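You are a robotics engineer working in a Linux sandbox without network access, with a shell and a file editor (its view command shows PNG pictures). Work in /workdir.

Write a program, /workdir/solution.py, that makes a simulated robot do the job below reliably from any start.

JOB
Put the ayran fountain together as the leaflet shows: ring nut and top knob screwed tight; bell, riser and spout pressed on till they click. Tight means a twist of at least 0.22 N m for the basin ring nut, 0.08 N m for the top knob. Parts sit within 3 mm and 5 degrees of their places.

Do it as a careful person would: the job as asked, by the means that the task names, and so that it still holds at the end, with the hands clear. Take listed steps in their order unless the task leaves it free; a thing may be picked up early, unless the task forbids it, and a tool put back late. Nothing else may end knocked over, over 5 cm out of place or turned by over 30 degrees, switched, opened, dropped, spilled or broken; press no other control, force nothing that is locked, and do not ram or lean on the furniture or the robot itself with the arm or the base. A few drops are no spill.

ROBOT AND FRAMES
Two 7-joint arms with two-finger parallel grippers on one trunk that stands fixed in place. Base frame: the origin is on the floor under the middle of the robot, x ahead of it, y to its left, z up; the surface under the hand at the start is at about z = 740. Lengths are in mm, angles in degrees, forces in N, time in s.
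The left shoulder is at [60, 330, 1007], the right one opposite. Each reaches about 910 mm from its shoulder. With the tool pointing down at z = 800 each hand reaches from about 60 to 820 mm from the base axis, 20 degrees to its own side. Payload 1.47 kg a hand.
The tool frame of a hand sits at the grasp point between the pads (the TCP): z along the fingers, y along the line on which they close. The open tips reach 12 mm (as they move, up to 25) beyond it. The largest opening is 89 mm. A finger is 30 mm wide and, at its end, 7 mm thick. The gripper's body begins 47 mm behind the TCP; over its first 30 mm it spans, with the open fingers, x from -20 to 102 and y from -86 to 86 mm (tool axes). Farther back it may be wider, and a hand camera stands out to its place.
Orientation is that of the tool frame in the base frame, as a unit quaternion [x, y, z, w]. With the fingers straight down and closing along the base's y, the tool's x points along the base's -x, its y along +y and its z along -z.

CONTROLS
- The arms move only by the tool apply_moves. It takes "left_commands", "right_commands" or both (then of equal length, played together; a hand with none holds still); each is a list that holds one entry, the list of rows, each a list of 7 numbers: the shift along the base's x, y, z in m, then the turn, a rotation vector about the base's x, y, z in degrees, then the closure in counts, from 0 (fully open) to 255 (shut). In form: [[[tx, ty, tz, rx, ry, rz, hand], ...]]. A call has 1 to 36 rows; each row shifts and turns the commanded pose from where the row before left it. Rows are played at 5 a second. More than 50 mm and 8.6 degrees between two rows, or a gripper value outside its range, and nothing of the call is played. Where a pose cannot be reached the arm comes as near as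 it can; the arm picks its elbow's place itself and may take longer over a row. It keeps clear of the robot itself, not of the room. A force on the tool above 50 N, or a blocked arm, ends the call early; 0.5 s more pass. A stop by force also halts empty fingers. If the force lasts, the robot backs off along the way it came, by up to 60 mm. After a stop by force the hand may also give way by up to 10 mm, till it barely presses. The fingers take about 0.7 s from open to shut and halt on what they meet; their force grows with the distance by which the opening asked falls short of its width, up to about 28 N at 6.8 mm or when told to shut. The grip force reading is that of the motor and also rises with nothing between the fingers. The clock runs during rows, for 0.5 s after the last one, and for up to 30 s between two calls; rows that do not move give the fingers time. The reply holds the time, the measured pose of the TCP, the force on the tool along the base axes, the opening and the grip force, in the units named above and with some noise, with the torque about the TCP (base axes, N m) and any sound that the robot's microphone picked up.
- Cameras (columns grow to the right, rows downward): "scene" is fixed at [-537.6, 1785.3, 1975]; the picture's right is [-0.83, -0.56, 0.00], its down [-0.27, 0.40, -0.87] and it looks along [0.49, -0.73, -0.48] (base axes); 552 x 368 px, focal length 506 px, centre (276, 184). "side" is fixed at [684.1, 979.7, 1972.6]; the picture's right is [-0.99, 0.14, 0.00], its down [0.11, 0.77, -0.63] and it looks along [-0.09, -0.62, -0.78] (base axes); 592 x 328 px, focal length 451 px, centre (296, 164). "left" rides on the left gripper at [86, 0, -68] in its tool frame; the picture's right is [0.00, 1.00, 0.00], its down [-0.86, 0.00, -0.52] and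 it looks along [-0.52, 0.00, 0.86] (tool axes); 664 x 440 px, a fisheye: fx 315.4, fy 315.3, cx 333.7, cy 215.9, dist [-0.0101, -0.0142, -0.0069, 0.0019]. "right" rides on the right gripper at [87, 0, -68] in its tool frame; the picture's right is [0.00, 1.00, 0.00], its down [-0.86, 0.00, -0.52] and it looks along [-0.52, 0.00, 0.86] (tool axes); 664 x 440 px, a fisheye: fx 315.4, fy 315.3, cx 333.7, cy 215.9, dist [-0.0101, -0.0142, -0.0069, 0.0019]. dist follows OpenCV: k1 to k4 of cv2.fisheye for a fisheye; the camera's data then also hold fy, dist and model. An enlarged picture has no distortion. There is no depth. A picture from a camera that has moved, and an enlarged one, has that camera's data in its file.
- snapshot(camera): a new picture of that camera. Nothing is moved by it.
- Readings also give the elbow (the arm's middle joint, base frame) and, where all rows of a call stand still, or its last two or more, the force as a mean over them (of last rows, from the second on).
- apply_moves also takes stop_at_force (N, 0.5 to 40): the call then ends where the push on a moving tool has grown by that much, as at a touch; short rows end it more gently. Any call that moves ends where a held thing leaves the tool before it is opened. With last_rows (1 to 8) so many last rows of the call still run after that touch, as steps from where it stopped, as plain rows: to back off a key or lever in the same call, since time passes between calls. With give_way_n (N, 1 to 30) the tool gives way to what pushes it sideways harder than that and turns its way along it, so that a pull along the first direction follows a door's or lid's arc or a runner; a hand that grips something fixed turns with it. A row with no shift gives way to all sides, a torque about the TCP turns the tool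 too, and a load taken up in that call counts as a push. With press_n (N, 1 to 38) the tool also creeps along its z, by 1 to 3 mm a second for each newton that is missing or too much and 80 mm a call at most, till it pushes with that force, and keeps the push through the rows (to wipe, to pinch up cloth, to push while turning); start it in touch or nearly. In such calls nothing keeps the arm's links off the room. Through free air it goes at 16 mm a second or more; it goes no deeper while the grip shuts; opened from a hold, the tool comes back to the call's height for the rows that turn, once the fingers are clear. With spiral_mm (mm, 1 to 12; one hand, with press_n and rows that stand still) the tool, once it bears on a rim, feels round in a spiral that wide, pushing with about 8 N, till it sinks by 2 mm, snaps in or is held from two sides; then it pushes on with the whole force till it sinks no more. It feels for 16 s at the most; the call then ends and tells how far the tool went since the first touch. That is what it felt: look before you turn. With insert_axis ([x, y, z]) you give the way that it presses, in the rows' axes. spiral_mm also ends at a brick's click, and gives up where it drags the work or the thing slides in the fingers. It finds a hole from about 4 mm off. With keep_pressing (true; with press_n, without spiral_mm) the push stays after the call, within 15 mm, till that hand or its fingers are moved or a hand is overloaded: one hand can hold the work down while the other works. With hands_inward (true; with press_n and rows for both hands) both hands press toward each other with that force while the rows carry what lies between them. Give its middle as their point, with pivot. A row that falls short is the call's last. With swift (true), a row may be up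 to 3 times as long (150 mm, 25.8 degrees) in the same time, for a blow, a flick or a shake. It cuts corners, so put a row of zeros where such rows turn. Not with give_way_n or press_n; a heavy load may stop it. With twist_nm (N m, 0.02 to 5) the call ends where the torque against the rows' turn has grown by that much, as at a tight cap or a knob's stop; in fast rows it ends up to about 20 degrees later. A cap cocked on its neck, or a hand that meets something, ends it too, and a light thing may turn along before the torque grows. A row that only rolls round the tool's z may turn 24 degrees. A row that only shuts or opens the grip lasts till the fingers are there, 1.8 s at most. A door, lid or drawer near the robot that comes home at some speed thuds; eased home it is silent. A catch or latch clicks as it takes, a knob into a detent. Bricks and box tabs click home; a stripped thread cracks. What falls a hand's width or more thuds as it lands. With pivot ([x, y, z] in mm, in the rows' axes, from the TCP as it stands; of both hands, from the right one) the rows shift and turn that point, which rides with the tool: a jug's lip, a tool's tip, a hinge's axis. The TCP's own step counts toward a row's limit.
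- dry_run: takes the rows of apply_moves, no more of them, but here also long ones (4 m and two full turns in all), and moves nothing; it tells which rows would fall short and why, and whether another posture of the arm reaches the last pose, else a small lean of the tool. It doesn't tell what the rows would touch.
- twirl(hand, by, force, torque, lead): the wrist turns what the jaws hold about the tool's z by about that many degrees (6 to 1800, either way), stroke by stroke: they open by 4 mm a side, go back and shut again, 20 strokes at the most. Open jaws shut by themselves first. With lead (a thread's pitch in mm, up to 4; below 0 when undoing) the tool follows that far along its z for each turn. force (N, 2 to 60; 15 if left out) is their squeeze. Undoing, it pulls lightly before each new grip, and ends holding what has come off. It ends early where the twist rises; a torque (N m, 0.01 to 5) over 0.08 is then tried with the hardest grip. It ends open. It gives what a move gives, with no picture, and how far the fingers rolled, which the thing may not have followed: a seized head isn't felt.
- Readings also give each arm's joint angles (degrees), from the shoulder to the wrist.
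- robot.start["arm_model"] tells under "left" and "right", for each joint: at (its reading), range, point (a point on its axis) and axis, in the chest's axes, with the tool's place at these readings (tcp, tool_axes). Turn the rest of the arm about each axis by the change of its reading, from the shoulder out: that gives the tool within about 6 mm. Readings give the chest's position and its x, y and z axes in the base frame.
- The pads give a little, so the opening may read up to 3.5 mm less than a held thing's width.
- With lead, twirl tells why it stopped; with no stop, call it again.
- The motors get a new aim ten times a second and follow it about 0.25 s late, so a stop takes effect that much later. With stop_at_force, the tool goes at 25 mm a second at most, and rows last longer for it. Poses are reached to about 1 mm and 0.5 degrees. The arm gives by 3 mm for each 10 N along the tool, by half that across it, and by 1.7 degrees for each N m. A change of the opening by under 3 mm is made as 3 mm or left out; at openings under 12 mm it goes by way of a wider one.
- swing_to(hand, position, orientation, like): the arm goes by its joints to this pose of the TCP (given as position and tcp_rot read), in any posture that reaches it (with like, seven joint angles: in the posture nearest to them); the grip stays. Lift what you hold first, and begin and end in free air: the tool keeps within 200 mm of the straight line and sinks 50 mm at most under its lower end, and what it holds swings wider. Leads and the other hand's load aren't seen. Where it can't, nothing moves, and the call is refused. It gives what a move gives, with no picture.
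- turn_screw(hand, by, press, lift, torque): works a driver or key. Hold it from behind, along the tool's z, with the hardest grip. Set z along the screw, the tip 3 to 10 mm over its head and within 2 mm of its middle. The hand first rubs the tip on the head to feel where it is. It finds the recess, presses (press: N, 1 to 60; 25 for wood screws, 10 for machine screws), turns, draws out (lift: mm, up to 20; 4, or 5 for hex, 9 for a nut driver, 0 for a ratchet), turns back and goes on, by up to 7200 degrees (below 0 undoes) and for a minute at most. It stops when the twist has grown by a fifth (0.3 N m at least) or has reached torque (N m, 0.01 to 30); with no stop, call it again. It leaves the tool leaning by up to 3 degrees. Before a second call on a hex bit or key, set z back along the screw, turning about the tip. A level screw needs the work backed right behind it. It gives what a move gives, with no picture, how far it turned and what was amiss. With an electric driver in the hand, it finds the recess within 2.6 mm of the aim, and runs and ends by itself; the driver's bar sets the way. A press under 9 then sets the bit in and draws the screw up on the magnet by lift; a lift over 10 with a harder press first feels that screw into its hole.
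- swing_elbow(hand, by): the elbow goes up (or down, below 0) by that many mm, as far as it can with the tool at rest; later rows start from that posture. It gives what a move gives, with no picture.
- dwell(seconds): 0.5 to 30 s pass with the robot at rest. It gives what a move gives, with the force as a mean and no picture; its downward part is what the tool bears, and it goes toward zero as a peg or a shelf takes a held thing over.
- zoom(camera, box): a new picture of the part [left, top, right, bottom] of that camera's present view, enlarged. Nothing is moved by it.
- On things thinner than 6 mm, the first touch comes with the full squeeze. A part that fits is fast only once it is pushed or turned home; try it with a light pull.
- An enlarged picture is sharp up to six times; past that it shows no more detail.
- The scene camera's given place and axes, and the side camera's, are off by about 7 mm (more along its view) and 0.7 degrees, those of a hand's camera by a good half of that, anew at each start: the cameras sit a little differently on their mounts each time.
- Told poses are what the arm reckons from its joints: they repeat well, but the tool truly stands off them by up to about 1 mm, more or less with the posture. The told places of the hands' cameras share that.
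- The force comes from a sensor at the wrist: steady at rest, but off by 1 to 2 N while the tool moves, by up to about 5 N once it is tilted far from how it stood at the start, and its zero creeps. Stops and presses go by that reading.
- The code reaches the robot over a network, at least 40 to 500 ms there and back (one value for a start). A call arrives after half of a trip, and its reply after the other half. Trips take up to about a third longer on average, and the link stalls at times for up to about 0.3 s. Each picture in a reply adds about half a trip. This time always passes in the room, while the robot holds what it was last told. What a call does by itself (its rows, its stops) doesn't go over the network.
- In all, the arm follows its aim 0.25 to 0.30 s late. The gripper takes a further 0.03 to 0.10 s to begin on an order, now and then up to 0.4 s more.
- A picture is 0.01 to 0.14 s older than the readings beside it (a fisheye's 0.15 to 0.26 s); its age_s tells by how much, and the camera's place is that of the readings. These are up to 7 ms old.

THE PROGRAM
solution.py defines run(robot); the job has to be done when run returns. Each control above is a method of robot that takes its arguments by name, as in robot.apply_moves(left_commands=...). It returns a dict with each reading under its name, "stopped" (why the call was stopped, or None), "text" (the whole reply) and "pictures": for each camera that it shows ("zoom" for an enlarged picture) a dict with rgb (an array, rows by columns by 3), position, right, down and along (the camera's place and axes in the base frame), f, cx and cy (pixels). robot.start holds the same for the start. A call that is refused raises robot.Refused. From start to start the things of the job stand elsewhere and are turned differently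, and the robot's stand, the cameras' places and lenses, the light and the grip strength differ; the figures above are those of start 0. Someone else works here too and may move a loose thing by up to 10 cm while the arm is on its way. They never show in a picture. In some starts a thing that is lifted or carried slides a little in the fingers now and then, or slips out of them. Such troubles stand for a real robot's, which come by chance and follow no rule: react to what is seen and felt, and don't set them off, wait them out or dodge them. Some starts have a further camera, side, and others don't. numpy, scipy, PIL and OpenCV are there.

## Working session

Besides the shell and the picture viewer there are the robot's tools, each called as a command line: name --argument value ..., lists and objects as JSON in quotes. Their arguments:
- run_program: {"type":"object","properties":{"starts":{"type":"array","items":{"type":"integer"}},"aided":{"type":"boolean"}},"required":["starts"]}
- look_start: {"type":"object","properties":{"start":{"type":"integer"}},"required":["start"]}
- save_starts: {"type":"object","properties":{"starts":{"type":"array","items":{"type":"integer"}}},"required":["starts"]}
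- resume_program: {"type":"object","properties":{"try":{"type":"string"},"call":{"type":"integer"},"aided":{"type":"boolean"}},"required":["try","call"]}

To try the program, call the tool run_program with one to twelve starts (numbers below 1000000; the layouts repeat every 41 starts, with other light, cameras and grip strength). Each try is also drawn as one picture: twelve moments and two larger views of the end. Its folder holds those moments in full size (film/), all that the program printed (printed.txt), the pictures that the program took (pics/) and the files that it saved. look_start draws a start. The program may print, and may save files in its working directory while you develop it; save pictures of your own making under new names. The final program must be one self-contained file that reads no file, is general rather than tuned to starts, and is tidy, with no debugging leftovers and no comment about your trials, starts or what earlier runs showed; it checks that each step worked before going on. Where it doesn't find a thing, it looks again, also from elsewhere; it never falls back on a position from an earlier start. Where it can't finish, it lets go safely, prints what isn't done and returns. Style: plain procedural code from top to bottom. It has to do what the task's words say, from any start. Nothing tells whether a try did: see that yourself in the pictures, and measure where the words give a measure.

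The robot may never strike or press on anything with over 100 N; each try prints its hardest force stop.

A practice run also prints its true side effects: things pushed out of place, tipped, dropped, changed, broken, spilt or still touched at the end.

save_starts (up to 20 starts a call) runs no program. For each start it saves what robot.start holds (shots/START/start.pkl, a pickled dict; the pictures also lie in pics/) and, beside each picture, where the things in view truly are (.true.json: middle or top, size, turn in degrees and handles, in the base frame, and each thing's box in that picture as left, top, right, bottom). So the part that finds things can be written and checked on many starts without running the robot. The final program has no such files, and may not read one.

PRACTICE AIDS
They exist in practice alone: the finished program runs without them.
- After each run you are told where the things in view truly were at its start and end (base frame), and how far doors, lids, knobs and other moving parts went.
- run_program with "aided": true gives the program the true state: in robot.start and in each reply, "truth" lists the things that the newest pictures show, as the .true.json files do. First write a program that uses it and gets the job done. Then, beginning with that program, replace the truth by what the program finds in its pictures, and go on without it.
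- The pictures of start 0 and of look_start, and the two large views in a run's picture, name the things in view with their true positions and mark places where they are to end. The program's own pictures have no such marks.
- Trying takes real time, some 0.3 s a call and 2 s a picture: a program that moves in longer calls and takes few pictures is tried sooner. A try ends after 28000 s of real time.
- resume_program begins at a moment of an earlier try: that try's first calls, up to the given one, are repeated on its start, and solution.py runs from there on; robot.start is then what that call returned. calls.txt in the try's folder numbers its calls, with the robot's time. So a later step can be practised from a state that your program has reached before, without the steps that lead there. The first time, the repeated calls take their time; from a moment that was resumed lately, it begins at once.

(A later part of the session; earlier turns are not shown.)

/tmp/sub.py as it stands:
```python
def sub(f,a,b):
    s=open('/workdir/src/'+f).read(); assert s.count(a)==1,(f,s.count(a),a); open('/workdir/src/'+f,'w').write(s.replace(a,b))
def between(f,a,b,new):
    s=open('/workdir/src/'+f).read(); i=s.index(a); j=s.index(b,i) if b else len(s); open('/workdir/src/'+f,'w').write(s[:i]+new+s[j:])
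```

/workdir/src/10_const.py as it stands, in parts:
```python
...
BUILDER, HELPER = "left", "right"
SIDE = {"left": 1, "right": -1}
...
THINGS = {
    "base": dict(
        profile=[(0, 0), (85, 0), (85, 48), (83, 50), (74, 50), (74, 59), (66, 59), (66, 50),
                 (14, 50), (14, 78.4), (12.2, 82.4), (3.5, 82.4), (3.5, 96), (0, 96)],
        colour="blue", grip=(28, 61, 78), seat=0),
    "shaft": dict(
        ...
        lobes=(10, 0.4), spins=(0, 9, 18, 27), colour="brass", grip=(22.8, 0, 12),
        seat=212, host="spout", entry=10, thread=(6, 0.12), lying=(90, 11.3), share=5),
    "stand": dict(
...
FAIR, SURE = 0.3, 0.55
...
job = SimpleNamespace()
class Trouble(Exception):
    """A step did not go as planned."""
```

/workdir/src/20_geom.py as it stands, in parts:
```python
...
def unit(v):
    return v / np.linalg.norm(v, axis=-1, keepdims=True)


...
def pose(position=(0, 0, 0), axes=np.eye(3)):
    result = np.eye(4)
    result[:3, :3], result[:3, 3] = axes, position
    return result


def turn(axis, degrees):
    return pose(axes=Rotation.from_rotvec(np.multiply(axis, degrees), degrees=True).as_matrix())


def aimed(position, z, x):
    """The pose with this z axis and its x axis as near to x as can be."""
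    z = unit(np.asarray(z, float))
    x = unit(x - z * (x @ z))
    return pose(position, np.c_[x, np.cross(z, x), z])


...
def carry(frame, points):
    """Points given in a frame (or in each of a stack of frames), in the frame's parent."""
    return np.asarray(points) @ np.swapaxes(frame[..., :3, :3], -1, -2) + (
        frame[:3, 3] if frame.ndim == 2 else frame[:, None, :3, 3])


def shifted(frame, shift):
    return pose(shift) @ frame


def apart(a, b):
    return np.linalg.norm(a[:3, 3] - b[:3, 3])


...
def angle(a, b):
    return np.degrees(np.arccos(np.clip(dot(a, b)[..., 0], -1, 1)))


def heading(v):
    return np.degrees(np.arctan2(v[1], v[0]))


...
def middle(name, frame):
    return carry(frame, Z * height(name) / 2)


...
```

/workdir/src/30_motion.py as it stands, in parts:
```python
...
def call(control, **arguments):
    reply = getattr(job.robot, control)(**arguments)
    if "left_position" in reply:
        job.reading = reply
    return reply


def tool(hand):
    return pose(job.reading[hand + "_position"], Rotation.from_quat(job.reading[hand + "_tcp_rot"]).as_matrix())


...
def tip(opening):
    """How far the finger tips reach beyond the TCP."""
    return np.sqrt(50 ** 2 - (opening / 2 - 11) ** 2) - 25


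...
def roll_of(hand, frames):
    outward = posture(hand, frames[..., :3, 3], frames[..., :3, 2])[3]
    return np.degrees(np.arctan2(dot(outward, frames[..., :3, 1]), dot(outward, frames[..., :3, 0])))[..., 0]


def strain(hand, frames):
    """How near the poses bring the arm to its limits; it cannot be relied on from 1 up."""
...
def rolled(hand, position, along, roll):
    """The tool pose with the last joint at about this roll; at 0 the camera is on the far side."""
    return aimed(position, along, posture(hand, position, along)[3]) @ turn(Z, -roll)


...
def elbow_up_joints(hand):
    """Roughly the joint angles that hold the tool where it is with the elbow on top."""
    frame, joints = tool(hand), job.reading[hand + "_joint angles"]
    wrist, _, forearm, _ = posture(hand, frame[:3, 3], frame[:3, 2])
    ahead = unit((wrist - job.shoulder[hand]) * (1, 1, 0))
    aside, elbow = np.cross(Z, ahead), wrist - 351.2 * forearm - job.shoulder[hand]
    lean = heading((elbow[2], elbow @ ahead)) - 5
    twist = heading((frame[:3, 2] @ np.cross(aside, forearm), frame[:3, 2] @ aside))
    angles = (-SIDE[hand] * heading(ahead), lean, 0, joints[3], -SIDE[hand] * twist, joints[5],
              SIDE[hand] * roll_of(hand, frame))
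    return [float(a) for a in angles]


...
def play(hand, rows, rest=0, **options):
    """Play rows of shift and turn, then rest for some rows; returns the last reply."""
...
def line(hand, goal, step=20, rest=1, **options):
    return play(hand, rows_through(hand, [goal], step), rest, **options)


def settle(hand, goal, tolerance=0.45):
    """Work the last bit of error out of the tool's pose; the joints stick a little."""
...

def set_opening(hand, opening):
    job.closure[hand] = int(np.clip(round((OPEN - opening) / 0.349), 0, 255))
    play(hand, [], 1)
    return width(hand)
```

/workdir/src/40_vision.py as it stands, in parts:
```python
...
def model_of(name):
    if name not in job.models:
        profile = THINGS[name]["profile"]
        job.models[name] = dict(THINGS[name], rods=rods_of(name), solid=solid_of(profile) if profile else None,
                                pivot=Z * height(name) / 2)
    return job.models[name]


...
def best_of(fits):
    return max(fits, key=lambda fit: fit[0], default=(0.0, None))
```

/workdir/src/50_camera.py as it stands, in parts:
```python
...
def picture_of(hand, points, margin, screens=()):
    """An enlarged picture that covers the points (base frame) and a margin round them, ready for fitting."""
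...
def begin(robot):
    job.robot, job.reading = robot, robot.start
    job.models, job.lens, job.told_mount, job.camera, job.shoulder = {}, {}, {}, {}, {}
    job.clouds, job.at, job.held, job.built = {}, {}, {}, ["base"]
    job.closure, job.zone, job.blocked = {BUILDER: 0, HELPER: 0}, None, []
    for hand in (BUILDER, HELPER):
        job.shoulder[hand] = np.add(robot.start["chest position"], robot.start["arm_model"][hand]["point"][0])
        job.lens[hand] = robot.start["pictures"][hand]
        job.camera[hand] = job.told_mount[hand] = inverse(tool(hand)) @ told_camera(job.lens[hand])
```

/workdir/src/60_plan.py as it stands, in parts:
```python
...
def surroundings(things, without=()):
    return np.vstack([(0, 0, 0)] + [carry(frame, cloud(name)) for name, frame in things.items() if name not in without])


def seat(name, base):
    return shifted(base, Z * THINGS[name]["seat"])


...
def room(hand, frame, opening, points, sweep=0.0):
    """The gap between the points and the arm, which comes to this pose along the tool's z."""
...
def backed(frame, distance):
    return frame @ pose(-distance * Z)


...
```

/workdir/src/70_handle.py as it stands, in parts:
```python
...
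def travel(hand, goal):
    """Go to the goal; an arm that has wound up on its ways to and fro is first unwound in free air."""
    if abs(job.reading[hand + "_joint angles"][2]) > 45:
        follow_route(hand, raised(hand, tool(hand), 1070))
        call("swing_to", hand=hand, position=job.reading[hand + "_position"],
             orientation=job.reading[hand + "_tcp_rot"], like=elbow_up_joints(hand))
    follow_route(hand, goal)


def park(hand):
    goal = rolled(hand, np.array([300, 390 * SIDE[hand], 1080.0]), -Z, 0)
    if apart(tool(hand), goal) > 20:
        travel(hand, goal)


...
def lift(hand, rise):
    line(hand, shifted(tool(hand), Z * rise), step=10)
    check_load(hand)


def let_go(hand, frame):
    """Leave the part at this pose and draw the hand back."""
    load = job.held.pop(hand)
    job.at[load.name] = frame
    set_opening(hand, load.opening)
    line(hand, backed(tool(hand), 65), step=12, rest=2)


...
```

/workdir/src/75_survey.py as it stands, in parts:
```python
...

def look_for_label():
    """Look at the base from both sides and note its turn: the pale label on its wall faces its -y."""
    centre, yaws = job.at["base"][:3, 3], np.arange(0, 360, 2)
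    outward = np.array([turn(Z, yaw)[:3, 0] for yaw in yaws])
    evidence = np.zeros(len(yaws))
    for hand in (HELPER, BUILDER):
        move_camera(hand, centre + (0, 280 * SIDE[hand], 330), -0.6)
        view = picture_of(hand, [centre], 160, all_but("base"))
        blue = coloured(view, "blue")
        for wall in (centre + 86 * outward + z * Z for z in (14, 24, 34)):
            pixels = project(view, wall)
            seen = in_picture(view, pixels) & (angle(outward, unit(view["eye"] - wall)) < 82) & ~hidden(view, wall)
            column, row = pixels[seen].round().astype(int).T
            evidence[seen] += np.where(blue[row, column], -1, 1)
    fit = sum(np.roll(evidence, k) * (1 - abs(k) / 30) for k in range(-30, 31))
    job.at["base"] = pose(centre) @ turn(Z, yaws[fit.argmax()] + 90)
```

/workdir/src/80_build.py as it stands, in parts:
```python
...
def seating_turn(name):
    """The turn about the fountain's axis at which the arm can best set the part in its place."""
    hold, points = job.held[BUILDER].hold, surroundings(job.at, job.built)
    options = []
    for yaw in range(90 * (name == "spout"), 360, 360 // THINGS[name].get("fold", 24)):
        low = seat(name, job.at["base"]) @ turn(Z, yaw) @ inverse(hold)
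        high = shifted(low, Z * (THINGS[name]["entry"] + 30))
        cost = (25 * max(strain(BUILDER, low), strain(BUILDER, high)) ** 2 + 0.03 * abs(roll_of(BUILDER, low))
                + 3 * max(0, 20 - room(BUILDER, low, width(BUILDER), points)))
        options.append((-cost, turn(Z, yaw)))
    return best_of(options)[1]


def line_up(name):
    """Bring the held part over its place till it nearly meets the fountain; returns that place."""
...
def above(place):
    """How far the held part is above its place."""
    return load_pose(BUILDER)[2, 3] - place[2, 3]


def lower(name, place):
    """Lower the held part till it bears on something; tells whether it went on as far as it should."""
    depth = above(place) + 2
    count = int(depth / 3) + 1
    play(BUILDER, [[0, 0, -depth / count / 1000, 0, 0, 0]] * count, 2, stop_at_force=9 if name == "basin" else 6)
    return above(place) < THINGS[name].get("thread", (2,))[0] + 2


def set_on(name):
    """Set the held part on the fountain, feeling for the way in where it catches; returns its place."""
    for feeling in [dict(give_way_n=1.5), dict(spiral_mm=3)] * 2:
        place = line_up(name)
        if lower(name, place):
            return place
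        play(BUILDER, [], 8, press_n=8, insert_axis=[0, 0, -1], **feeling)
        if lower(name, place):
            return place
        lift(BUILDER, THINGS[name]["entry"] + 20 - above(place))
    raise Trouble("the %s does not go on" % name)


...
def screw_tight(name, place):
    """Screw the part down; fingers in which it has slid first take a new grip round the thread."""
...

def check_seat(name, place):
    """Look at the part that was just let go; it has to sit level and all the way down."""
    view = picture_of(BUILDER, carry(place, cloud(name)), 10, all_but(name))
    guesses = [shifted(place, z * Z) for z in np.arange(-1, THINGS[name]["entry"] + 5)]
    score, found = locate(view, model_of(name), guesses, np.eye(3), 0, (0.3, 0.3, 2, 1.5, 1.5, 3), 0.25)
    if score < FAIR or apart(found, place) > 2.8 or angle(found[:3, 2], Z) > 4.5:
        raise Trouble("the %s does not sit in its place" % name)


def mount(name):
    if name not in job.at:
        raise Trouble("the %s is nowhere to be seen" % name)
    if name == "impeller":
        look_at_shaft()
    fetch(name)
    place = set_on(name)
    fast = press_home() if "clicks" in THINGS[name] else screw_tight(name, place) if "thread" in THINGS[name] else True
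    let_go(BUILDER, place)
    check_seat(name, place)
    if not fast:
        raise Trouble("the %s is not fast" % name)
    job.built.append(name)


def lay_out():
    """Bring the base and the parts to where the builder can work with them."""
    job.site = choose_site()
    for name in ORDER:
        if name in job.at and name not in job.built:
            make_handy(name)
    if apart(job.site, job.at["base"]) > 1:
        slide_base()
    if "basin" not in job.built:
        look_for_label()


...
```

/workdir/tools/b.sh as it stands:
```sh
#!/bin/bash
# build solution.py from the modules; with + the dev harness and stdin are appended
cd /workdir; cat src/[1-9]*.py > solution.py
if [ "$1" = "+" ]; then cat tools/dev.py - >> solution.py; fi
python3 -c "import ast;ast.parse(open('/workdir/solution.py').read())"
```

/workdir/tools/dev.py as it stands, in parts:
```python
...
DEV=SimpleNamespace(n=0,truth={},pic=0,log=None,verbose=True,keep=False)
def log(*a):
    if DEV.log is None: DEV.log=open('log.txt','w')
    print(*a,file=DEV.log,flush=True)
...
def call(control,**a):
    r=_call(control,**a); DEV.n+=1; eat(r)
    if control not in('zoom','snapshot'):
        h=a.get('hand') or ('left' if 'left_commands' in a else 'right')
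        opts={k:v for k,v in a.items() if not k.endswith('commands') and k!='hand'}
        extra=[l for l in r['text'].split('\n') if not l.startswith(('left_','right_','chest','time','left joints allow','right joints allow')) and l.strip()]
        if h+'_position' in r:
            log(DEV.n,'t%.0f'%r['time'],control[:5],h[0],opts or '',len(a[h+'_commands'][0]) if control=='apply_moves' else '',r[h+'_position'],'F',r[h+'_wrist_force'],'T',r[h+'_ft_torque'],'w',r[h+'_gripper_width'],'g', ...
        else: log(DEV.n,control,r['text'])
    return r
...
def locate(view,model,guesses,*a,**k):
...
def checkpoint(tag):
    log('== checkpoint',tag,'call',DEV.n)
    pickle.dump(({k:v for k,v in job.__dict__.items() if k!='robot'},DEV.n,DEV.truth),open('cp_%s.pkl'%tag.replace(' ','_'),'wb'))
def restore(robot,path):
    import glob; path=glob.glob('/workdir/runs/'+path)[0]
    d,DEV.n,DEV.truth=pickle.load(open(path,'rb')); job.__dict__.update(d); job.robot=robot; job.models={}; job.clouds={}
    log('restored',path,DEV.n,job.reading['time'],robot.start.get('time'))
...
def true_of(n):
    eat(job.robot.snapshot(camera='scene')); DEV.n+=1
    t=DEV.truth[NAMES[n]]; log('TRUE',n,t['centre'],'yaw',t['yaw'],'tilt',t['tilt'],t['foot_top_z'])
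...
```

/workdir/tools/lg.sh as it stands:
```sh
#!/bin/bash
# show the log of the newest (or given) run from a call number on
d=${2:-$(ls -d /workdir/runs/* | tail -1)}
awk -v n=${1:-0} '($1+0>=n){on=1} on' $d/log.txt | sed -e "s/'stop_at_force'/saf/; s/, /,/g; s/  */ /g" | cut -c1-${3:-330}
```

```bash
cd /workdir; cp -r src /tmp/src_bak3; cat > /tmp/e1.py <<'E'
exec(open('/tmp/sub.py').read())
sub('src/30_motion.py','''        job.reading = reply
    return reply
''','''        job.reading = reply
    job.sprung = job.sprung or "pop" in reply["text"]
    return reply
''')
sub('src/30_motion.py','''def set_opening(hand, opening):''','''def swing(hand, goal, joints):
    """Go to the goal by the joints, in the posture nearest to these angles."""
    call("swing_to", hand=hand, position=goal[:3, 3].tolist(), like=[float(joint) for joint in joints],
         orientation=Rotation.from_matrix(goal[:3, :3]).as_quat().tolist())


def set_opening(hand, opening):''')
sub('src/30_motion.py','''    angles = (-SIDE[hand] * heading(ahead), lean, 0, joints[3], -SIDE[hand] * twist, joints[5],
              SIDE[hand] * roll_of(hand, frame))
    return [float(a) for a in angles]
''','''    return (-SIDE[hand] * heading(ahead), lean, 0, joints[3], -SIDE[hand] * twist, joints[5],
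            SIDE[hand] * roll_of(hand, frame))
''')
sub('src/70_handle.py','''        call("swing_to", hand=hand, position=job.reading[hand + "_position"],
             orientation=job.reading[hand + "_tcp_rot"], like=elbow_up_joints(hand))
''','''        swing(hand, tool(hand), elbow_up_joints(hand))
''')
sub('src/50_camera.py','job.closure, job.zone, job.blocked = {BUILDER: 0, HELPER: 0}, None, []','job.closure, job.zone, job.blocked, job.sprung = {BUILDER: 0, HELPER: 0}, None, [], False')
s=open('src/75_survey.py').read(); open('src/75_survey.py','w').write(s[:s.index('def look_for_label')])
sub('src/80_build.py','''    if "basin" not in job.built:
        look_for_label()
''','')
sub('src/80_build.py','range(90 * (name == "spout"), 360, 360 // THINGS[name].get("fold", 24))','range(0, 360, 90 if name == "impeller" else 15)')
between('src/80_build.py','def set_on(name):','def check_seat(','''def press(force, **options):
    """Press straight down and tell what was heard; the commanded pose is then brought back to the tool."""
    text = play(BUILDER, [], 8, press_n=force, insert_axis=[0, 0, -1], **options)["text"]
    swing(BUILDER, tool(BUILDER), job.reading[BUILDER + "_joint angles"])
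    return text


def set_on(name):
    """Set the held part on the fountain, feeling for the way in where it catches; returns its place."""
    for feeling in [dict(give_way_n=1.5), dict(spiral_mm=3)] * 2:
        place = line_up(name)
        if lower(name, place):
            return place
        press(8, **feeling)
        if lower(name, place):
            return place
        lift(BUILDER, THINGS[name]["entry"] + 20 - above(place))
    raise Trouble("the %s does not go on" % name)


def press_home():
    """Press harder and harder till the part clicks; if it stays silent, try it with a light pull."""
    if any("snap" in press(force, give_way_n=1.5) for force in (20, 26, 33)):
        return True
    return line(BUILDER, shifted(tool(BUILDER), 6 * Z), step=1.5, stop_at_force=6)[BUILDER + "_wrist_force"][2] < -4.5


def screw_nut(place):
    """Screw the ring nut tight; fingers in which it has slid first take a new grip round the thread."""
    thickness, low, _ = THINGS["ring nut"]["grip"]
    length, twist = THINGS["ring nut"]["thread"]
    grip = aimed(carry(place, Z * (length + low + 2.2 + tip(thickness))), -Z, tool(BUILDER)[:3, 0])
    if apart(tool(BUILDER), grip) > 1.5 or angle(tool(BUILDER)[:3, 2], -Z) > 1.5:
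        set_opening(BUILDER, thickness + 8)
        line(BUILDER, grip, step=3, rest=2)
        settle(BUILDER, grip)
    for _ in range(6):
        if "torque asked for" in call("twirl", hand=BUILDER, by=1800, force=20, torque=twist, lead=1)["text"]:
            return True
    return False


def roll_wrist(position, roll):
    """Turn the builder's last joint alone; rows would stir the whole arm, and a jolt springs the bell off."""
    joints = job.reading[BUILDER + "_joint angles"]
    swing(BUILDER, aimed(position, -Z, (tool(BUILDER) @ turn(Z, joints[6] - roll))[:3, 0]), [*joints[:6], roll])


def grip_knob(position):
    """Take a new grip on the knob, with the wrist turned all the way back."""
    set_opening(BUILDER, THINGS["knob"]["grip"][0] + 11)
    roll_wrist(position, 150)
    set_opening(BUILDER, 0)


def spout_heading():
    """Measure which way the spout's arms point."""
    frame = job.at["spout"]
    view = picture_of(BUILDER, [middle("spout", frame)], 55, [("knob", seat("knob", job.at["base"]))])
    guesses = [frame @ turn(Z, yaw) for yaw in range(0, 180, 6)]
    score, found = locate(view, dict(model_of("spout"), spins=[0]), guesses, np.eye(3), 2, (1, 1, 1, 0, 0, 4), 0.7)
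    if score < FAIR:
        raise Trouble("the spout cannot be made out")
    job.at["spout"] = pose(frame[:3, 3], found[:3, :3])
    return heading(found[:3, 1])


def barrier():
    """A bearing from the fountain, and the helper's pose whose shut fingertips stop the spout's arm there."""
    points, options = surroundings(job.at, ["spout"]), []
    for bearing, roll in product(range(-200, -59, 10), (0, -30, 30)):
        frame = pose(job.at["spout"][:3, 3]) @ turn(Z, bearing)
        goal = backed(rolled(HELPER, carry(frame, (31, -15, 12)), frame[:3, :3] @ unit(-X - 0.36 * Z), roll), tip(0))
        cost = (25 * max(strain(HELPER, goal), strain(HELPER, backed(goal, 80))) ** 2 + 0.02 * abs(roll)
                + 0.01 * abs(bearing + 100) + 2 * max(0, 20 - room(HELPER, goal, 0, points, 80)))
        options.append((-cost, bearing, goal))
    return best_of(options)[1:]


def twist_on_knob():
    return job.reading[BUILDER + "_ft_torque"][2]


def tighten_knob(position):
    """Give the knob its last turn, while the helper keeps the spout from turning along."""
    bearing, stop = barrier()
    for _ in range(3):
        grip_knob(position)
        ahead = (spout_heading() - bearing - 20) % 180 + 20
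        if ahead < 50:
            break
        roll_wrist(position, 150 - (ahead - 35))
    else:
        return False
    set_opening(HELPER, 0)
    travel(HELPER, backed(stop, 80))
    line(HELPER, backed(stop, 25), rest=2)
    line(HELPER, stop, step=4, rest=2, stop_at_force=3)
    call("dwell", seconds=1)
    idle, tight = twist_on_knob(), False
    for roll in np.arange(150 - ahead + 10, 30, -2.5):
        roll_wrist(position, roll)
        if twist_on_knob() - idle > THINGS["knob"]["thread"][1]:
            call("dwell", seconds=1)
            tight = twist_on_knob() - idle > THINGS["knob"]["thread"][1]
        if tight:
            break
    set_opening(BUILDER, THINGS["knob"]["grip"][0] + 11)
    line(HELPER, backed(stop, 80), step=8)
    park(HELPER)
    return tight


def screw_knob(place):
    """Run the knob down its thread stroke by stroke, then tighten it."""
    position = carry(place, Z * (6.5 + tip(THINGS["knob"]["grip"][0])))
    for strokes in (8, 2, 2):
        for _ in range(strokes):
            grip_knob(position)
            roll_wrist(position - 0.8 * Z, -150)
        if tighten_knob(position):
            return True
    return False


''')
sub('src/80_build.py','''    fast = press_home() if "clicks" in THINGS[name] else screw_tight(name, place) if "thread" in THINGS[name] else True
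''','''    if "thread" in THINGS[name]:
        fast = screw_knob(place) if name == "knob" else screw_nut(place)
    else:
        fast = "clicks" not in THINGS[name] or press_home()
''')
sub('src/10_const.py','thread=(6, 0.12)','thread=(6, 0.115)')
E
cat /tmp/sub.py; python3 /tmp/e1.py; sed -i "s/ look_for_label / /; s/job.robot=robot; job.models/job.robot=robot; job.__dict__.setdefault('sprung',False); job.models/" tools/dev.py
python3 - <<'E'
import re
s=open('/workdir/tools/dev.py').read()
s=s.replace("and k!='hand'}","and k not in('hand','orientation','like','insert_axis')}\n        if 'position' in opts: opts={'to':[round(x,1) for x in opts['position']]}")
open('/workdir/tools/dev.py','w').write(s)
E
tools/b.sh + <<'E'
def run(robot):
    restore(robot,'029_start0/cp_on_*.pkl'); place=job.place
    _sh=spout_heading
    def sh():
        h=_sh(); log('HEADING',h); true_of('spout'); true_of('knob'); checkpoint('head_%d'%DEV.n); return h
    globals()['spout_heading']=sh
    log('BARRIER',barrier())
    ok=screw_knob(place); log('OK',ok,job.sprung)
    true_of('knob'); true_of('spout'); true_of('bell')
    checkpoint('tight_%d'%DEV.n)
    let_go(BUILDER,place); check_seat('knob',place)
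E
```

```text
def sub(f,a,b):
    s=open('/workdir/src/'+f).read(); assert s.count(a)==1,(f,s.count(a),a); open('/workdir/src/'+f,'w').write(s.replace(a,b))
def between(f,a,b,new):
    s=open('/workdir/src/'+f).read(); i=s.index(a); j=s.index(b,i) if b else len(s); open('/workdir/src/'+f,'w').write(s[:i]+new+s[j:])
Traceback (most recent call last):
  File "/tmp/e1.py", line 2, in <module>
    sub('src/30_motion.py','''        job.reading = reply
    ~~~^^^^^^^^^^^^^^^^^^^^^^^^^^^^^^^^^^^^^^^^^^^^^^^^^^
        return reply
        ^^^^^^^^^^^^
    ...<2 lines>...
        return reply
        ^^^^^^^^^^^^
    ''')
    ^^^^
  File "<string>", line 2, in sub
FileNotFoundError: [Errno 2] No such file or directory: '/workdir/src/src/30_motion.py'
```

```bash
cd /workdir; sed -i "s/^sub('src\//sub('/; s/^between('src\//between('/" /tmp/e1.py; python3 /tmp/e1.py; tools/b.sh + <<'E'
def run(robot):
    restore(robot,'029_start0/cp_on_*.pkl'); place=job.place
    _sh=spout_heading
    def sh():
        h=_sh(); log('HEADING',h); true_of('spout'); true_of('knob'); checkpoint('head_%d'%DEV.n); return h
    globals()['spout_heading']=sh
    log('BARRIER',barrier())
    ok=screw_knob(place); log('OK',ok,job.sprung)
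    true_of('knob'); true_of('spout'); true_of('bell')
    checkpoint('tight_%d'%DEV.n)
    let_go(BUILDER,place); check_seat('knob',place)
E
grep -c . solution.py; grep -n "setdefault\|'like'" tools/dev.py | cut -c1-200; python3 -m pyflakes solution.py 2>/dev/null | head
```

```text
1269
19:        opts={k:v for k,v in a.items() if not k.endswith('commands') and k not in('hand','orientation','like','insert_axis')}
50:    d,DEV.n,DEV.truth=pickle.load(open(path,'rb')); job.__dict__.update(d); job.robot=robot; job.__dict__.setdefault('sprung',False); job.models={}; job.clouds={}
```

resume_program --try "029_start0" --call 375 --aided true

```text
start 0: the program ran to its end; ended at 1257 s after 117 calls; force stops 0; side effects: none; picture: runs/034_start0/film.png
truly, at the start (base frame, mm): fountain base middle [687.0, 117.0, 788.0], turned 91.0 degrees; basin gasket middle [430.0, -79.0, 744.0], turned -171.0 degrees; copper basin middle [588.0, 370.0, 770.0], turned -16.0 degrees; pump impeller middle [331.0, 254.0, 749.0], turned -152.0 degrees; foam dish middle [613.0, -281.0, 756.0], turned 1.0 degrees; basin ring nut middle [446.0, 58.0, 748.0], turned 100.0 degrees; pump bell middle [564.0, -170.0, 770.0], turned -60.0 degrees; riser tube middle [579.0, -55.0, 753.0], turned 21.0 degrees; twin spout middle [830.0, -232.0, 754.0], turned 92.0 degrees; top knob middle [538.0, -386.0, 751.0], turned 99.0 degrees; tube stand middle [655.0, -125.0, 751.0], turned -90.0 degrees
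truly, at the end (base frame, mm): fountain base middle [654.0, 129.0, 788.0], turned 86.0 degrees; copper basin middle [654.0, 128.0, 829.0], turned -52.0 degrees; foam dish middle [655.0, 128.0, 900.0], turned -150.0 degrees; pump bell middle [654.0, 129.0, 833.0], turned 130.0 degrees; twin spout middle [654.0, 129.0, 944.0], turned -29.0 degrees; top knob middle [654.0, 129.0, 966.0], turned 136.0 degrees; leaflet middle [954.0, 60.0, 873.0], turned -93.0 degrees; tube stand middle [655.0, -125.0, 751.0], turned -90.0 degrees
```

```bash
cd /workdir; tools/lg.sh 376 "" 230 | sed 's/ E \[[^]]*\]//'
```

```text
 6.30420768e+02],
 [-3.35342304e-01,-1.70207366e-01, 9.26593218e-01,
 7.89444494e+01],
 [-5.47568343e-01,-7.65139223e-01,-3.38719468e-01,
 9.46053053e+02],
 [ 0.00000000e+00, 0.00000000e+00, 0.00000000e+00,
 1.00000000e+00]]))
376 t969 apply l 1 [655.1,128.4,985.9] F [-0.2,-0.1,-0.4] T [0.03,-0.06,0.01] w 33.6 g 0.1 J [28,34,-15,68,9,80,-7] | 
377 t973 swing l {'to': [654.5,128.9,983.5]} [654.3,129.4,983.6] F [-0.6,-0.3,-0.7] T [0.07,-0.12,0.01] w 33.6 g 0.0 J [30,33,-16,70,9,78,150] | 
378 t975 apply l 1 [654.2,129.2,983.7] F [-0.8,-0.5,-0.4] T [0.06,-0.1,0.01] w 22.9 g 28.4 J [30,33,-16,70,9,78,150] | 
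379 t981 swing l {'to': [654.5,128.9,982.7]} [654.2,128.7,982.9] F [-0.5,-0.4,0.1] T [0.09,-0.1,0.03] w 22.9 g 27.7 J [28,33,-13,70,7,78,-149] | 
380 t983 apply l 1 [654.2,128.7,982.9] F [-0.3,0.1,0.0] T [0.0,-0.07,0.01] w 34.0 g 0.1 J [28,33,-13,70,7,78,-149] | 
381 t990 swing l {'to': [654.5,128.9,983.5]} [654.7,129.1,983.3] F [-0.2,0.1,-0.4] T [-0.01,-0.07,0.01] w 34.0 g 0.2 J [28,33,-14,70,8,78,150] | 
382 t991 apply l 1 [654.5,128.9,983.5] F [-1.1,-0.3,0.0] T [0.0,-0.12,0.0] w 22.9 g 28.3 J [28,33,-14,70,8,78,150] | 
383 t998 swing l {'to': [654.5,128.9,982.7]} [654.4,128.7,982.6] F [-0.2,-0.1,-0.2] T [0.01,-0.09,0.03] w 22.9 g 27.6 J [26,33,-10,70,6,78,-149] | 
384 t999 apply l 1 [654.4,128.7,982.6] F [-0.5,-0.2,-0.4] T [0.05,-0.1,0.02] w 33.6 g 0.2 J [26,33,-10,70,6,78,-149] | 
385 t1006 swing l {'to': [654.5,128.9,983.5]} [654.6,129.1,983.3] F [-0.5,-0.1,-0.5] T [0.05,-0.11,0.0] w 33.6 g 0.0 J [26,32,-12,70,6,78,150] | 
386 t1007 apply l 1 [654.5,128.8,983.6] F [-0.7,-0.3,-0.1] T [0.05,-0.11,0.0] w 22.9 g 27.9 J [26,32,-12,70,6,78,150] | 
387 t1014 swing l {'to': [654.5,128.9,982.7]} [654.0,128.9,982.8] F [-0.3,-0.5,0.0] T [0.1,-0.1,0.0] w 22.9 g 28.3 J [26,32,-10,70,5,78,-150] | 
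388 t1015 apply l 1 [654.0,128.9,982.8] F [-0.5,-0.3,-0.3] T [0.07,-0.11,0.0] w 33.6 g 0.1 J [26,32,-10,70,5,78,-150] | 
389 t1022 swing l {'to': [654.5,128.9,983.5]} [654.5,128.3,983.9] F [-0.9,0.0,0.0] T [0.02,-0.16,0.0] w 33.6 g 0.1 J [27,33,-13,70,7,78,149] | 
390 t1024 apply l 1 [654.5,128.3,983.7] F [-0.7,-0.1,-0.4] T [0.03,-0.12,0.0] w 22.5 g 28.1 J [27,33,-13,70,7,78,149] | 
391 t1031 swing l {'to': [654.5,128.9,982.7]} [654.5,128.7,983.0] F [0.0,0.0,-0.6] T [0.01,-0.07,0.01] w 22.5 g 27.9 J [26,33,-10,70,6,78,-149] | 
392 t1032 apply l 1 [654.5,128.7,983.0] F [-0.5,0.1,-0.3] T [0.0,-0.11,0.0] w 33.6 g 0.1 J [26,33,-10,70,6,78,-149] | 
393 t1039 swing l {'to': [654.5,128.9,983.5]} [654.7,128.5,983.0] F [-0.6,-0.2,-0.2] T [0.04,-0.14,0.0] w 33.6 g 0.1 J [26,33,-11,70,6,78,150] | 
394 t1040 apply l 1 [654.2,128.7,983.3] F [-0.6,-0.2,-0.2] T [0.05,-0.12,0.0] w 22.5 g 27.7 J [26,32,-11,70,6,78,150] | 
395 t1047 swing l {'to': [654.5,128.9,982.7]} [654.2,128.5,982.5] F [-0.5,-0.2,-0.3] T [0.04,-0.1,0.02] w 22.5 g 27.7 J [25,32,-10,70,5,78,-150] | 
396 t1048 apply l 1 [654.2,128.5,982.5] F [-0.6,-0.3,-0.4] T [0.05,-0.12,0.01] w 33.6 g 0.1 J [25,32,-10,70,5,78,-150] | 
397 t1055 swing l {'to': [654.5,128.9,983.5]} [654.5,128.9,983.7] F [-0.7,0.1,-0.1] T [0.01,-0.14,0.0] w 33.6 g 0.0 J [27,33,-12,70,7,78,149] | 
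398 t1057 apply l 1 [654.5,128.8,983.7] F [-0.8,0.0,0.0] T [0.01,-0.14,0.0] w 22.5 g 27.5 J [27,33,-12,70,7,78,149] | 
399 t1064 swing l {'to': [654.5,128.9,982.7]} [654.3,128.6,983.0] F [-0.3,0.1,-0.5] T [0.02,-0.09,0.02] w 22.5 g 27.9 J [26,32,-11,70,6,78,-149] | 
400 t1065 apply l 1 [654.3,128.6,982.9] F [-0.6,0.1,-0.2] T [0.0,-0.12,0.01] w 33.6 g 0.2 J [26,32,-11,70,6,78,-149] | 
401 t1072 swing l {'to': [654.5,128.9,983.5]} [654.6,128.9,983.8] F [-0.4,-0.2,-0.4] T [0.05,-0.1,0.0] w 33.6 g 0.1 J [27,33,-13,70,7,78,149] | 
402 t1073 apply l 1 [654.4,128.8,983.7] F [-0.9,-0.4,-0.3] T [0.03,-0.09,0.0] w 22.5 g 27.7 J [28,33,-13,70,7,78,149] | 
403 t1080 swing l {'to': [654.5,128.9,982.7]} [654.3,128.5,983.0] F [-0.4,-0.2,0.0] T [0.05,-0.12,0.03] w 22.5 g 28.0 J [26,33,-10,70,6,78,-149] | 
404 t1081 apply l 1 [654.3,128.5,982.9] F [-0.5,-0.2,-0.1] T [0.04,-0.11,0.01] w 33.6 g 0.0 J [26,33,-10,70,6,78,-149] | 
405 t1088 swing l {'to': [654.5,128.9,983.5]} [654.2,129.2,983.2] F [-0.6,0.0,-0.3] T [0.03,-0.13,0.0] w 33.6 g 0.1 J [28,32,-13,70,7,78,149] | 
406 t1089 apply l 1 [654.1,129.1,983.2] F [-0.6,-0.3,-0.3] T [0.03,-0.08,0.02] w 22.1 g 27.3 J [28,32,-13,70,7,78,149] | 
407 t1096 swing l {'to': [654.5,128.9,982.7]} [654.7,128.9,982.9] F [-0.4,0.1,-0.2] T [-0.01,-0.12,0.05] w 22.5 g 27.5 J [26,32,-10,70,6,78,-149] | 
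408 t1097 apply l 1 [654.7,128.9,982.9] F [-0.7,0.0,-0.1] T [0.02,-0.14,0.01] w 33.6 g 0.0 J [26,32,-10,70,6,78,-149] | 
409 t1104 swing l {'to': [654.5,128.9,983.5]} [654.5,129.4,983.2] F [-0.8,0.1,-0.4] T [0.01,-0.16,0.01] w 33.6 g 0.0 J [26,32,-12,70,6,78,150] | 
410 t1106 apply l 1 [654.2,129.0,983.3] F [-0.8,-0.2,-0.2] T [0.02,-0.11,0.03] w 22.5 g 27.9 J [26,32,-12,70,6,78,150] | 
411 FIT spout_heading ['spout'] 0.78 at [654.6 128.7 926.1] moved [ 0.1 -0.2 0.1] [ 0. 0. 54.7]
HEADING -131.77170651319898
TRUE spout [654.0,129.0,944.0] yaw 49.0 tilt 0 [926.0,962.0]
TRUE knob [655.0,129.0,966.0] yaw -146.0 tilt 0 [952.0,980.0]
== checkpoint head_413 call 413
414 t1111 swing l {'to': [654.5,128.9,983.5]} [654.5,128.8,983.3] F [-0.5,-0.2,0.0] T [0.04,-0.14,0.05] w 22.5 g 27.8 J [25,32,-9,70,5,78,37] | 
415 t1112 apply l 1 [654.4,128.8,983.3] F [-0.5,-0.1,0.1] T [0.02,-0.11,0.02] w 33.6 g 0.1 J [25,32,-9,70,5,78,37] | 
416 t1115 swing l {'to': [654.5,128.9,983.5]} [654.3,129.0,983.8] F [-0.4,0.0,-0.2] T [0.02,-0.1,0.01] w 33.6 g 0.1 J [26,32,-10,70,6,78,150] | 
417 t1117 apply l 1 [654.3,128.8,983.6] F [-0.7,0.0,-0.2] T [0.0,-0.14,0.01] w 22.9 g 27.6 J [26,33,-10,70,6,78,150] | 
418 FIT spout_heading ['spout'] 0.68 at [654.5 128.6 925.7] moved [ 0. -0.3 -0.3] [ 0. 0. 65.]
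HEADING 23.209687195303086
TRUE spout [654.0,129.0,944.0] yaw 22.0 tilt 0 [926.0,962.0]
TRUE knob [654.0,129.0,966.0] yaw -173.0 tilt 0 [952.0,980.0]
== checkpoint head_420 call 420
421 t1122 swing l {'to': [654.5,128.9,983.5]} [654.5,129.2,983.7] F [-0.6,-0.2,-0.1] T [-0.01,-0.13,0.05] w 22.9 g 27.9 J [25,32,-10,70,5,78,62] | 
422 t1123 apply l 1 [654.4,129.2,983.6] F [-0.8,0.0,0.0] T [0.0,-0.16,0.01] w 34.0 g 0.0 J [25,32,-10,70,6,78,62] | 
423 t1125 swing l {'to': [654.5,128.9,983.5]} [654.2,128.7,983.6] F [-0.8,-0.2,-0.6] T [0.04,-0.14,0.01] w 34.0 g 0.0 J [27,33,-13,70,7,78,149] | 
424 t1127 apply l 1 [654.3,128.7,983.6] F [-0.7,0.1,-0.3] T [0.01,-0.14,0.02] w 22.9 g 27.5 J [27,33,-13,70,7,78,149] | 
425 FIT spout_heading ['spout'] 0.66 at [654.1 128.8 926.3] moved [-0.3 -0.1 0.3] [ 0. 0. 66.]
HEADING 179.2355434207214
TRUE spout [654.0,129.0,944.0] yaw 0.0 tilt 0 [926.0,962.0]
TRUE knob [654.0,129.0,966.0] yaw 165.0 tilt 0 [952.0,980.0]
== checkpoint head_427 call 427
428 t1131 swing l {'to': [654.5,128.9,983.5]} [654.3,128.9,983.5] F [-0.6,-0.3,-0.1] T [0.07,-0.13,0.05] w 22.5 g 27.9 J [26,33,-11,70,6,78,86] | 
429 t1132 apply l 1 [654.3,128.9,983.5] F [-0.6,-0.5,-0.2] T [0.1,-0.12,0.01] w 33.6 g 0.0 J [26,33,-11,70,6,78,86] | 
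430 t1134 swing l {'to': [654.5,128.9,983.5]} [654.5,129.2,983.8] F [-0.9,0.3,-0.1] T [-0.03,-0.17,0.01] w 33.6 g 0.1 J [26,32,-11,70,6,78,150] | 
431 t1136 apply l 1 [654.5,128.9,983.1] F [-1.3,-0.3,-0.3] T [0.02,-0.18,0.01] w 22.5 g 27.7 J [26,33,-11,70,6,78,150] | 
432 t1143 swing l {'to': [654.5,128.9,982.7]} [654.7,128.9,983.0] F [-0.6,-0.1,0.1] T [0.0,-0.14,0.05] w 22.9 g 28.5 J [26,33,-12,70,6,78,-150] | 
433 t1144 apply l 1 [654.7,128.9,982.9] F [-0.6,-0.2,-0.1] T [0.02,-0.12,0.01] w 33.6 g 0.0 J [26,33,-12,70,6,78,-150] | 
434 t1151 swing l {'to': [654.5,128.9,983.5]} [654.4,129.0,983.6] F [-1.0,-0.4,-0.5] T [0.07,-0.19,0.01] w 33.6 g 0.0 J [27,33,-13,70,7,78,150] | 
435 t1152 apply l 1 [654.3,128.9,983.5] F [-0.9,-0.5,-0.2] T [0.07,-0.14,0.01] w 22.9 g 28.1 J [27,33,-13,70,7,78,150] | 
436 t1159 swing l {'to': [654.5,128.9,982.7]} [654.5,128.8,983.1] F [-0.4,0.1,-0.2] T [0.01,-0.11,0.04] w 22.9 g 27.8 J [26,32,-11,70,6,78,-149] | 
437 t1160 apply l 1 [654.5,128.8,983.0] F [-0.4,-0.1,-0.4] T [0.02,-0.09,0.01] w 34.0 g 0.0 J [26,32,-11,70,6,78,-149] | 
438 t1167 swing l {'to': [654.5,128.9,983.5]} [654.4,128.9,983.2] F [-0.9,-0.3,-0.7] T [0.06,-0.17,0.01] w 34.0 g 0.1 J [26,32,-11,70,6,78,150] | 
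439 t1168 apply l 1 [654.3,129.0,983.3] F [-1.1,-0.2,-0.5] T [0.01,-0.16,0.01] w 22.9 g 27.9 J [26,32,-11,70,6,78,150] | 
440 FIT spout_heading ['spout'] 0.65 at [654.4 128.8 926.4] moved [-0.1 -0.1 0.4] [ -0. 0. -54.7]
HEADING -145.4510736565947
TRUE spout [654.0,129.0,944.0] yaw -147.0 tilt 0 [926.0,962.0]
TRUE knob [654.0,129.0,966.0] yaw 18.0 tilt 0 [952.0,980.0]
== checkpoint head_442 call 442
443 t1173 swing l {'to': [654.5,128.9,983.5]} [654.7,129.0,983.3] F [-0.5,-0.3,-0.1] T [0.06,-0.16,0.06] w 22.5 g 28.4 J [26,33,-12,70,6,78,50] | 
444 t1174 apply l 1 [654.6,129.0,983.3] F [-0.5,-0.3,-0.2] T [0.05,-0.11,0.02] w 33.6 g 0.2 J [26,33,-12,70,6,78,50] | 
445 t1177 swing l {'to': [654.5,128.9,983.5]} [654.5,128.8,983.1] F [-0.7,-0.1,0.1] T [0.04,-0.15,0.01] w 33.6 g 0.0 J [27,33,-12,70,7,78,150] | 
446 t1179 apply l 1 [654.5,128.8,983.1] F [-0.8,-0.3,0.1] T [0.05,-0.13,0.01] w 22.5 g 27.9 J [27,33,-12,70,7,78,150] | 
447 FIT spout_heading ['spout'] 0.73 at [654.7 128.5 925.8] moved [ 0.2 -0.4 -0.2] [ 0. 0. 65.6]
HEADING 10.173486387372328
TRUE spout [654.0,129.0,944.0] yaw -170.0 tilt 0 [926.0,962.0]
TRUE knob [654.0,129.0,966.0] yaw -5.0 tilt 0 [952.0,980.0]
== checkpoint head_449 call 449
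450 t1183 swing l {'to': [654.5,128.9,983.5]} [654.6,128.9,983.0] F [-1.2,-0.2,-0.2] T [0.03,-0.14,0.05] w 22.9 g 27.8 J [26,33,-11,70,6,78,75] | 
451 t1184 apply l 1 [654.6,128.9,982.9] F [-0.8,-0.2,-0.2] T [0.04,-0.15,0.02] w 33.6 g 0.2 J [26,33,-11,70,6,78,75] | 
452 t1187 swing l {'to': [654.5,128.9,983.5]} [654.7,128.6,983.9] F [-0.3,-0.4,-0.3] T [0.07,-0.08,0.01] w 33.6 g 0.1 J [27,33,-12,70,7,78,150] | 
453 t1188 apply l 1 [654.6,128.7,984.0] F [-0.4,-0.5,-0.4] T [0.08,-0.07,0.01] w 22.9 g 27.5 J [27,32,-12,70,7,78,150] | 
454 FIT spout_heading ['spout'] 0.68 at [654.6 128.7 926.3] moved [ 0.2 -0.2 0.3] [ 0. 0. 72.]
HEADING 172.14532887499354
TRUE spout [654.0,129.0,944.0] yaw 173.0 tilt 0 [926.0,962.0]
TRUE knob [654.0,129.0,966.0] yaw -23.0 tilt 0 [952.0,980.0]
== checkpoint head_456 call 456
457 t1192 swing l {'to': [654.5,128.9,983.5]} [654.7,128.5,984.0] F [-0.9,-0.1,-0.2] T [0.08,-0.13,0.05] w 22.9 g 28.1 J [25,33,-10,70,5,78,93] | 
458 t1193 apply l 1 [654.7,128.4,983.9] F [-0.5,-0.3,-0.2] T [0.05,-0.11,0.01] w 34.0 g 0.1 J [25,33,-10,70,5,78,93] | 
459 t1195 swing l {'to': [654.5,128.9,983.5]} [654.5,129.5,983.6] F [-0.7,-0.3,-0.5] T [0.06,-0.14,0.01] w 34.0 g 0.0 J [26,32,-11,70,6,78,150] | 
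460 t1196 apply l 1 [654.3,129.3,983.9] F [-1.4,-0.5,0.0] T [0.02,-0.16,0.0] w 22.9 g 27.9 J [26,32,-11,70,6,78,150] | 
461 t1203 swing l {'to': [654.5,128.9,982.7]} [654.4,128.7,983.4] F [-0.6,-0.1,-0.1] T [0.04,-0.16,0.06] w 22.9 g 28.0 J [26,33,-11,70,6,78,-150] | 
462 t1204 apply l 1 [654.4,128.7,983.3] F [-0.7,-0.3,-0.2] T [0.06,-0.15,0.02] w 34.0 g 0.0 J [26,33,-11,70,6,78,-150] | 
463 t1211 swing l {'to': [654.5,128.9,983.5]} [654.2,128.7,984.0] F [-0.7,-0.3,-0.6] T [0.07,-0.14,0.01] w 34.0 g 0.1 J [27,32,-13,70,7,78,150] | 
464 t1212 apply l 1 [654.2,128.8,983.9] F [-0.7,-0.3,-0.5] T [0.07,-0.13,0.01] w 22.9 g 27.8 J [27,32,-13,70,7,78,150] | 
465 t1219 swing l {'to': [654.5,128.9,982.7]} [654.7,128.9,983.2] F [-0.8,0.0,-0.5] T [0.05,-0.18,0.04] w 22.9 g 28.5 J [26,32,-11,70,6,78,-149] | 
466 t1221 apply l 1 [654.7,128.9,983.2] F [-0.9,-0.3,-0.2] T [0.06,-0.18,0.01] w 34.0 g 0.1 J [26,32,-11,70,6,78,-150] | 
467 t1228 swing l {'to': [654.5,128.9,983.5]} [654.6,128.6,983.9] F [-0.7,-0.1,-0.2] T [0.03,-0.14,0.01] w 34.0 g 0.1 J [27,33,-12,70,7,78,150] | 
468 t1229 apply l 1 [654.6,128.6,983.9] F [-1.1,-0.4,0.0] T [0.05,-0.17,0.02] w 22.9 g 28.1 J [27,33,-12,70,7,78,150] | 
469 FIT spout_heading ['spout'] 0.71 at [654.6 128.6 926.2] moved [ 0.2 -0.3 0.2] [ -0. 0. -55.4]
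HEADING -153.27709871476887
TRUE spout [654.0,129.0,944.0] yaw 26.0 tilt 0 [926.0,962.0]
TRUE knob [654.0,129.0,966.0] yaw -169.0 tilt 0 [952.0,980.0]
== checkpoint head_471 call 471
472 t1233 swing l {'to': [654.5,128.9,983.5]} [654.4,128.6,983.9] F [-0.9,-0.4,-0.2] T [0.05,-0.15,0.05] w 22.9 g 28.0 J [26,33,-11,70,6,78,59] | 
473 t1234 apply l 1 [654.4,128.6,983.8] F [-0.7,-0.4,-0.3] T [0.08,-0.14,0.02] w 33.6 g 0.1 J [26,33,-11,70,6,78,59] | 
474 t1237 swing l {'to': [654.5,128.9,983.5]} [654.1,128.6,983.1] F [-0.7,0.1,0.0] T [0.0,-0.14,0.01] w 33.6 g 0.1 J [27,32,-12,70,7,78,150] | 
475 t1239 apply l 1 [654.0,128.8,982.9] F [-0.7,0.0,-0.1] T [0.02,-0.14,0.01] w 22.9 g 28.0 J [27,32,-12,70,7,78,149] | 
476 FIT spout_heading ['spout'] 0.68 at [654.1 128.7 926.2] moved [-0.4 -0.2 0.2] [ 0. 0. 67.7]
HEADING 4.463272407234151
TRUE spout [654.0,129.0,944.0] yaw 5.0 tilt 0 [926.0,962.0]
TRUE knob [654.0,129.0,966.0] yaw 170.0 tilt 0 [952.0,980.0]
== checkpoint head_478 call 478
479 t1243 swing l {'to': [654.5,128.9,983.5]} [654.5,129.2,983.1] F [-0.7,-0.4,0.0] T [0.07,-0.17,0.05] w 22.9 g 27.7 J [26,33,-12,70,6,78,80] | 
480 t1244 apply l 1 [654.5,129.3,983.1] F [-0.8,0.0,-0.1] T [0.02,-0.17,0.01] w 34.0 g 0.1 J [26,33,-12,70,6,78,81] | 
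481 t1246 swing l {'to': [654.5,128.9,983.5]} [654.3,128.3,983.7] F [-1.0,-0.3,0.0] T [0.05,-0.18,0.02] w 34.0 g 0.0 J [27,33,-13,70,7,78,150] | 
482 t1247 apply l 1 [654.4,128.6,983.6] F [-0.8,-0.3,0.0] T [0.07,-0.15,0.02] w 22.5 g 27.9 J [27,33,-13,70,7,78,150] | 
483 FIT spout_heading ['spout'] 0.69 at [654.5 128.5 926.4] moved [-0. -0.4 0.4] [ 0. 0. 72.1]
HEADING 166.60498237645015
TRUE spout [654.0,129.0,944.0] yaw -13.0 tilt 0 [926.0,962.0]
TRUE knob [654.0,129.0,966.0] yaw 152.0 tilt 0 [952.0,980.0]
== checkpoint head_485 call 485
486 t1251 swing l {'to': [654.5,128.9,983.5]} [654.4,129.2,983.6] F [-1.0,0.0,0.3] T [0.07,-0.22,0.06] w 22.9 g 27.9 J [26,33,-11,70,6,78,99] | 
OK False False
TRUE knob [654.0,129.0,966.0] yaw 136.0 tilt 0 [952.0,980.0]
TRUE spout [654.0,129.0,944.0] yaw -29.0 tilt 0 [926.0,962.0]
TRUE bell [654.0,129.0,833.0] yaw 130.0 tilt 0 [802.0,864.0]
== checkpoint tight_489 call 489
490 t1254 apply l 1 [654.4,129.2,983.5] F [-1.0,0.0,0.0] T [0.02,-0.18,0.02] w 42.8 g 0.1 J [26,33,-11,70,6,78,99] | 
491 t1256 apply l 8 [654.7,129.3,1048.3] F [-0.6,0.3,-0.3] T [-0.03,-0.14,0.01] w 42.8 g 0.1 J [25,35,-11,56,6,90,99] | 
>> check_seat knob call 491
492 FIT check_seat ['knob'] 0.71 at [654.5 128.9 952.7] moved [ 0. 0. -6.3] [ 0.1 0. -0. ]
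```

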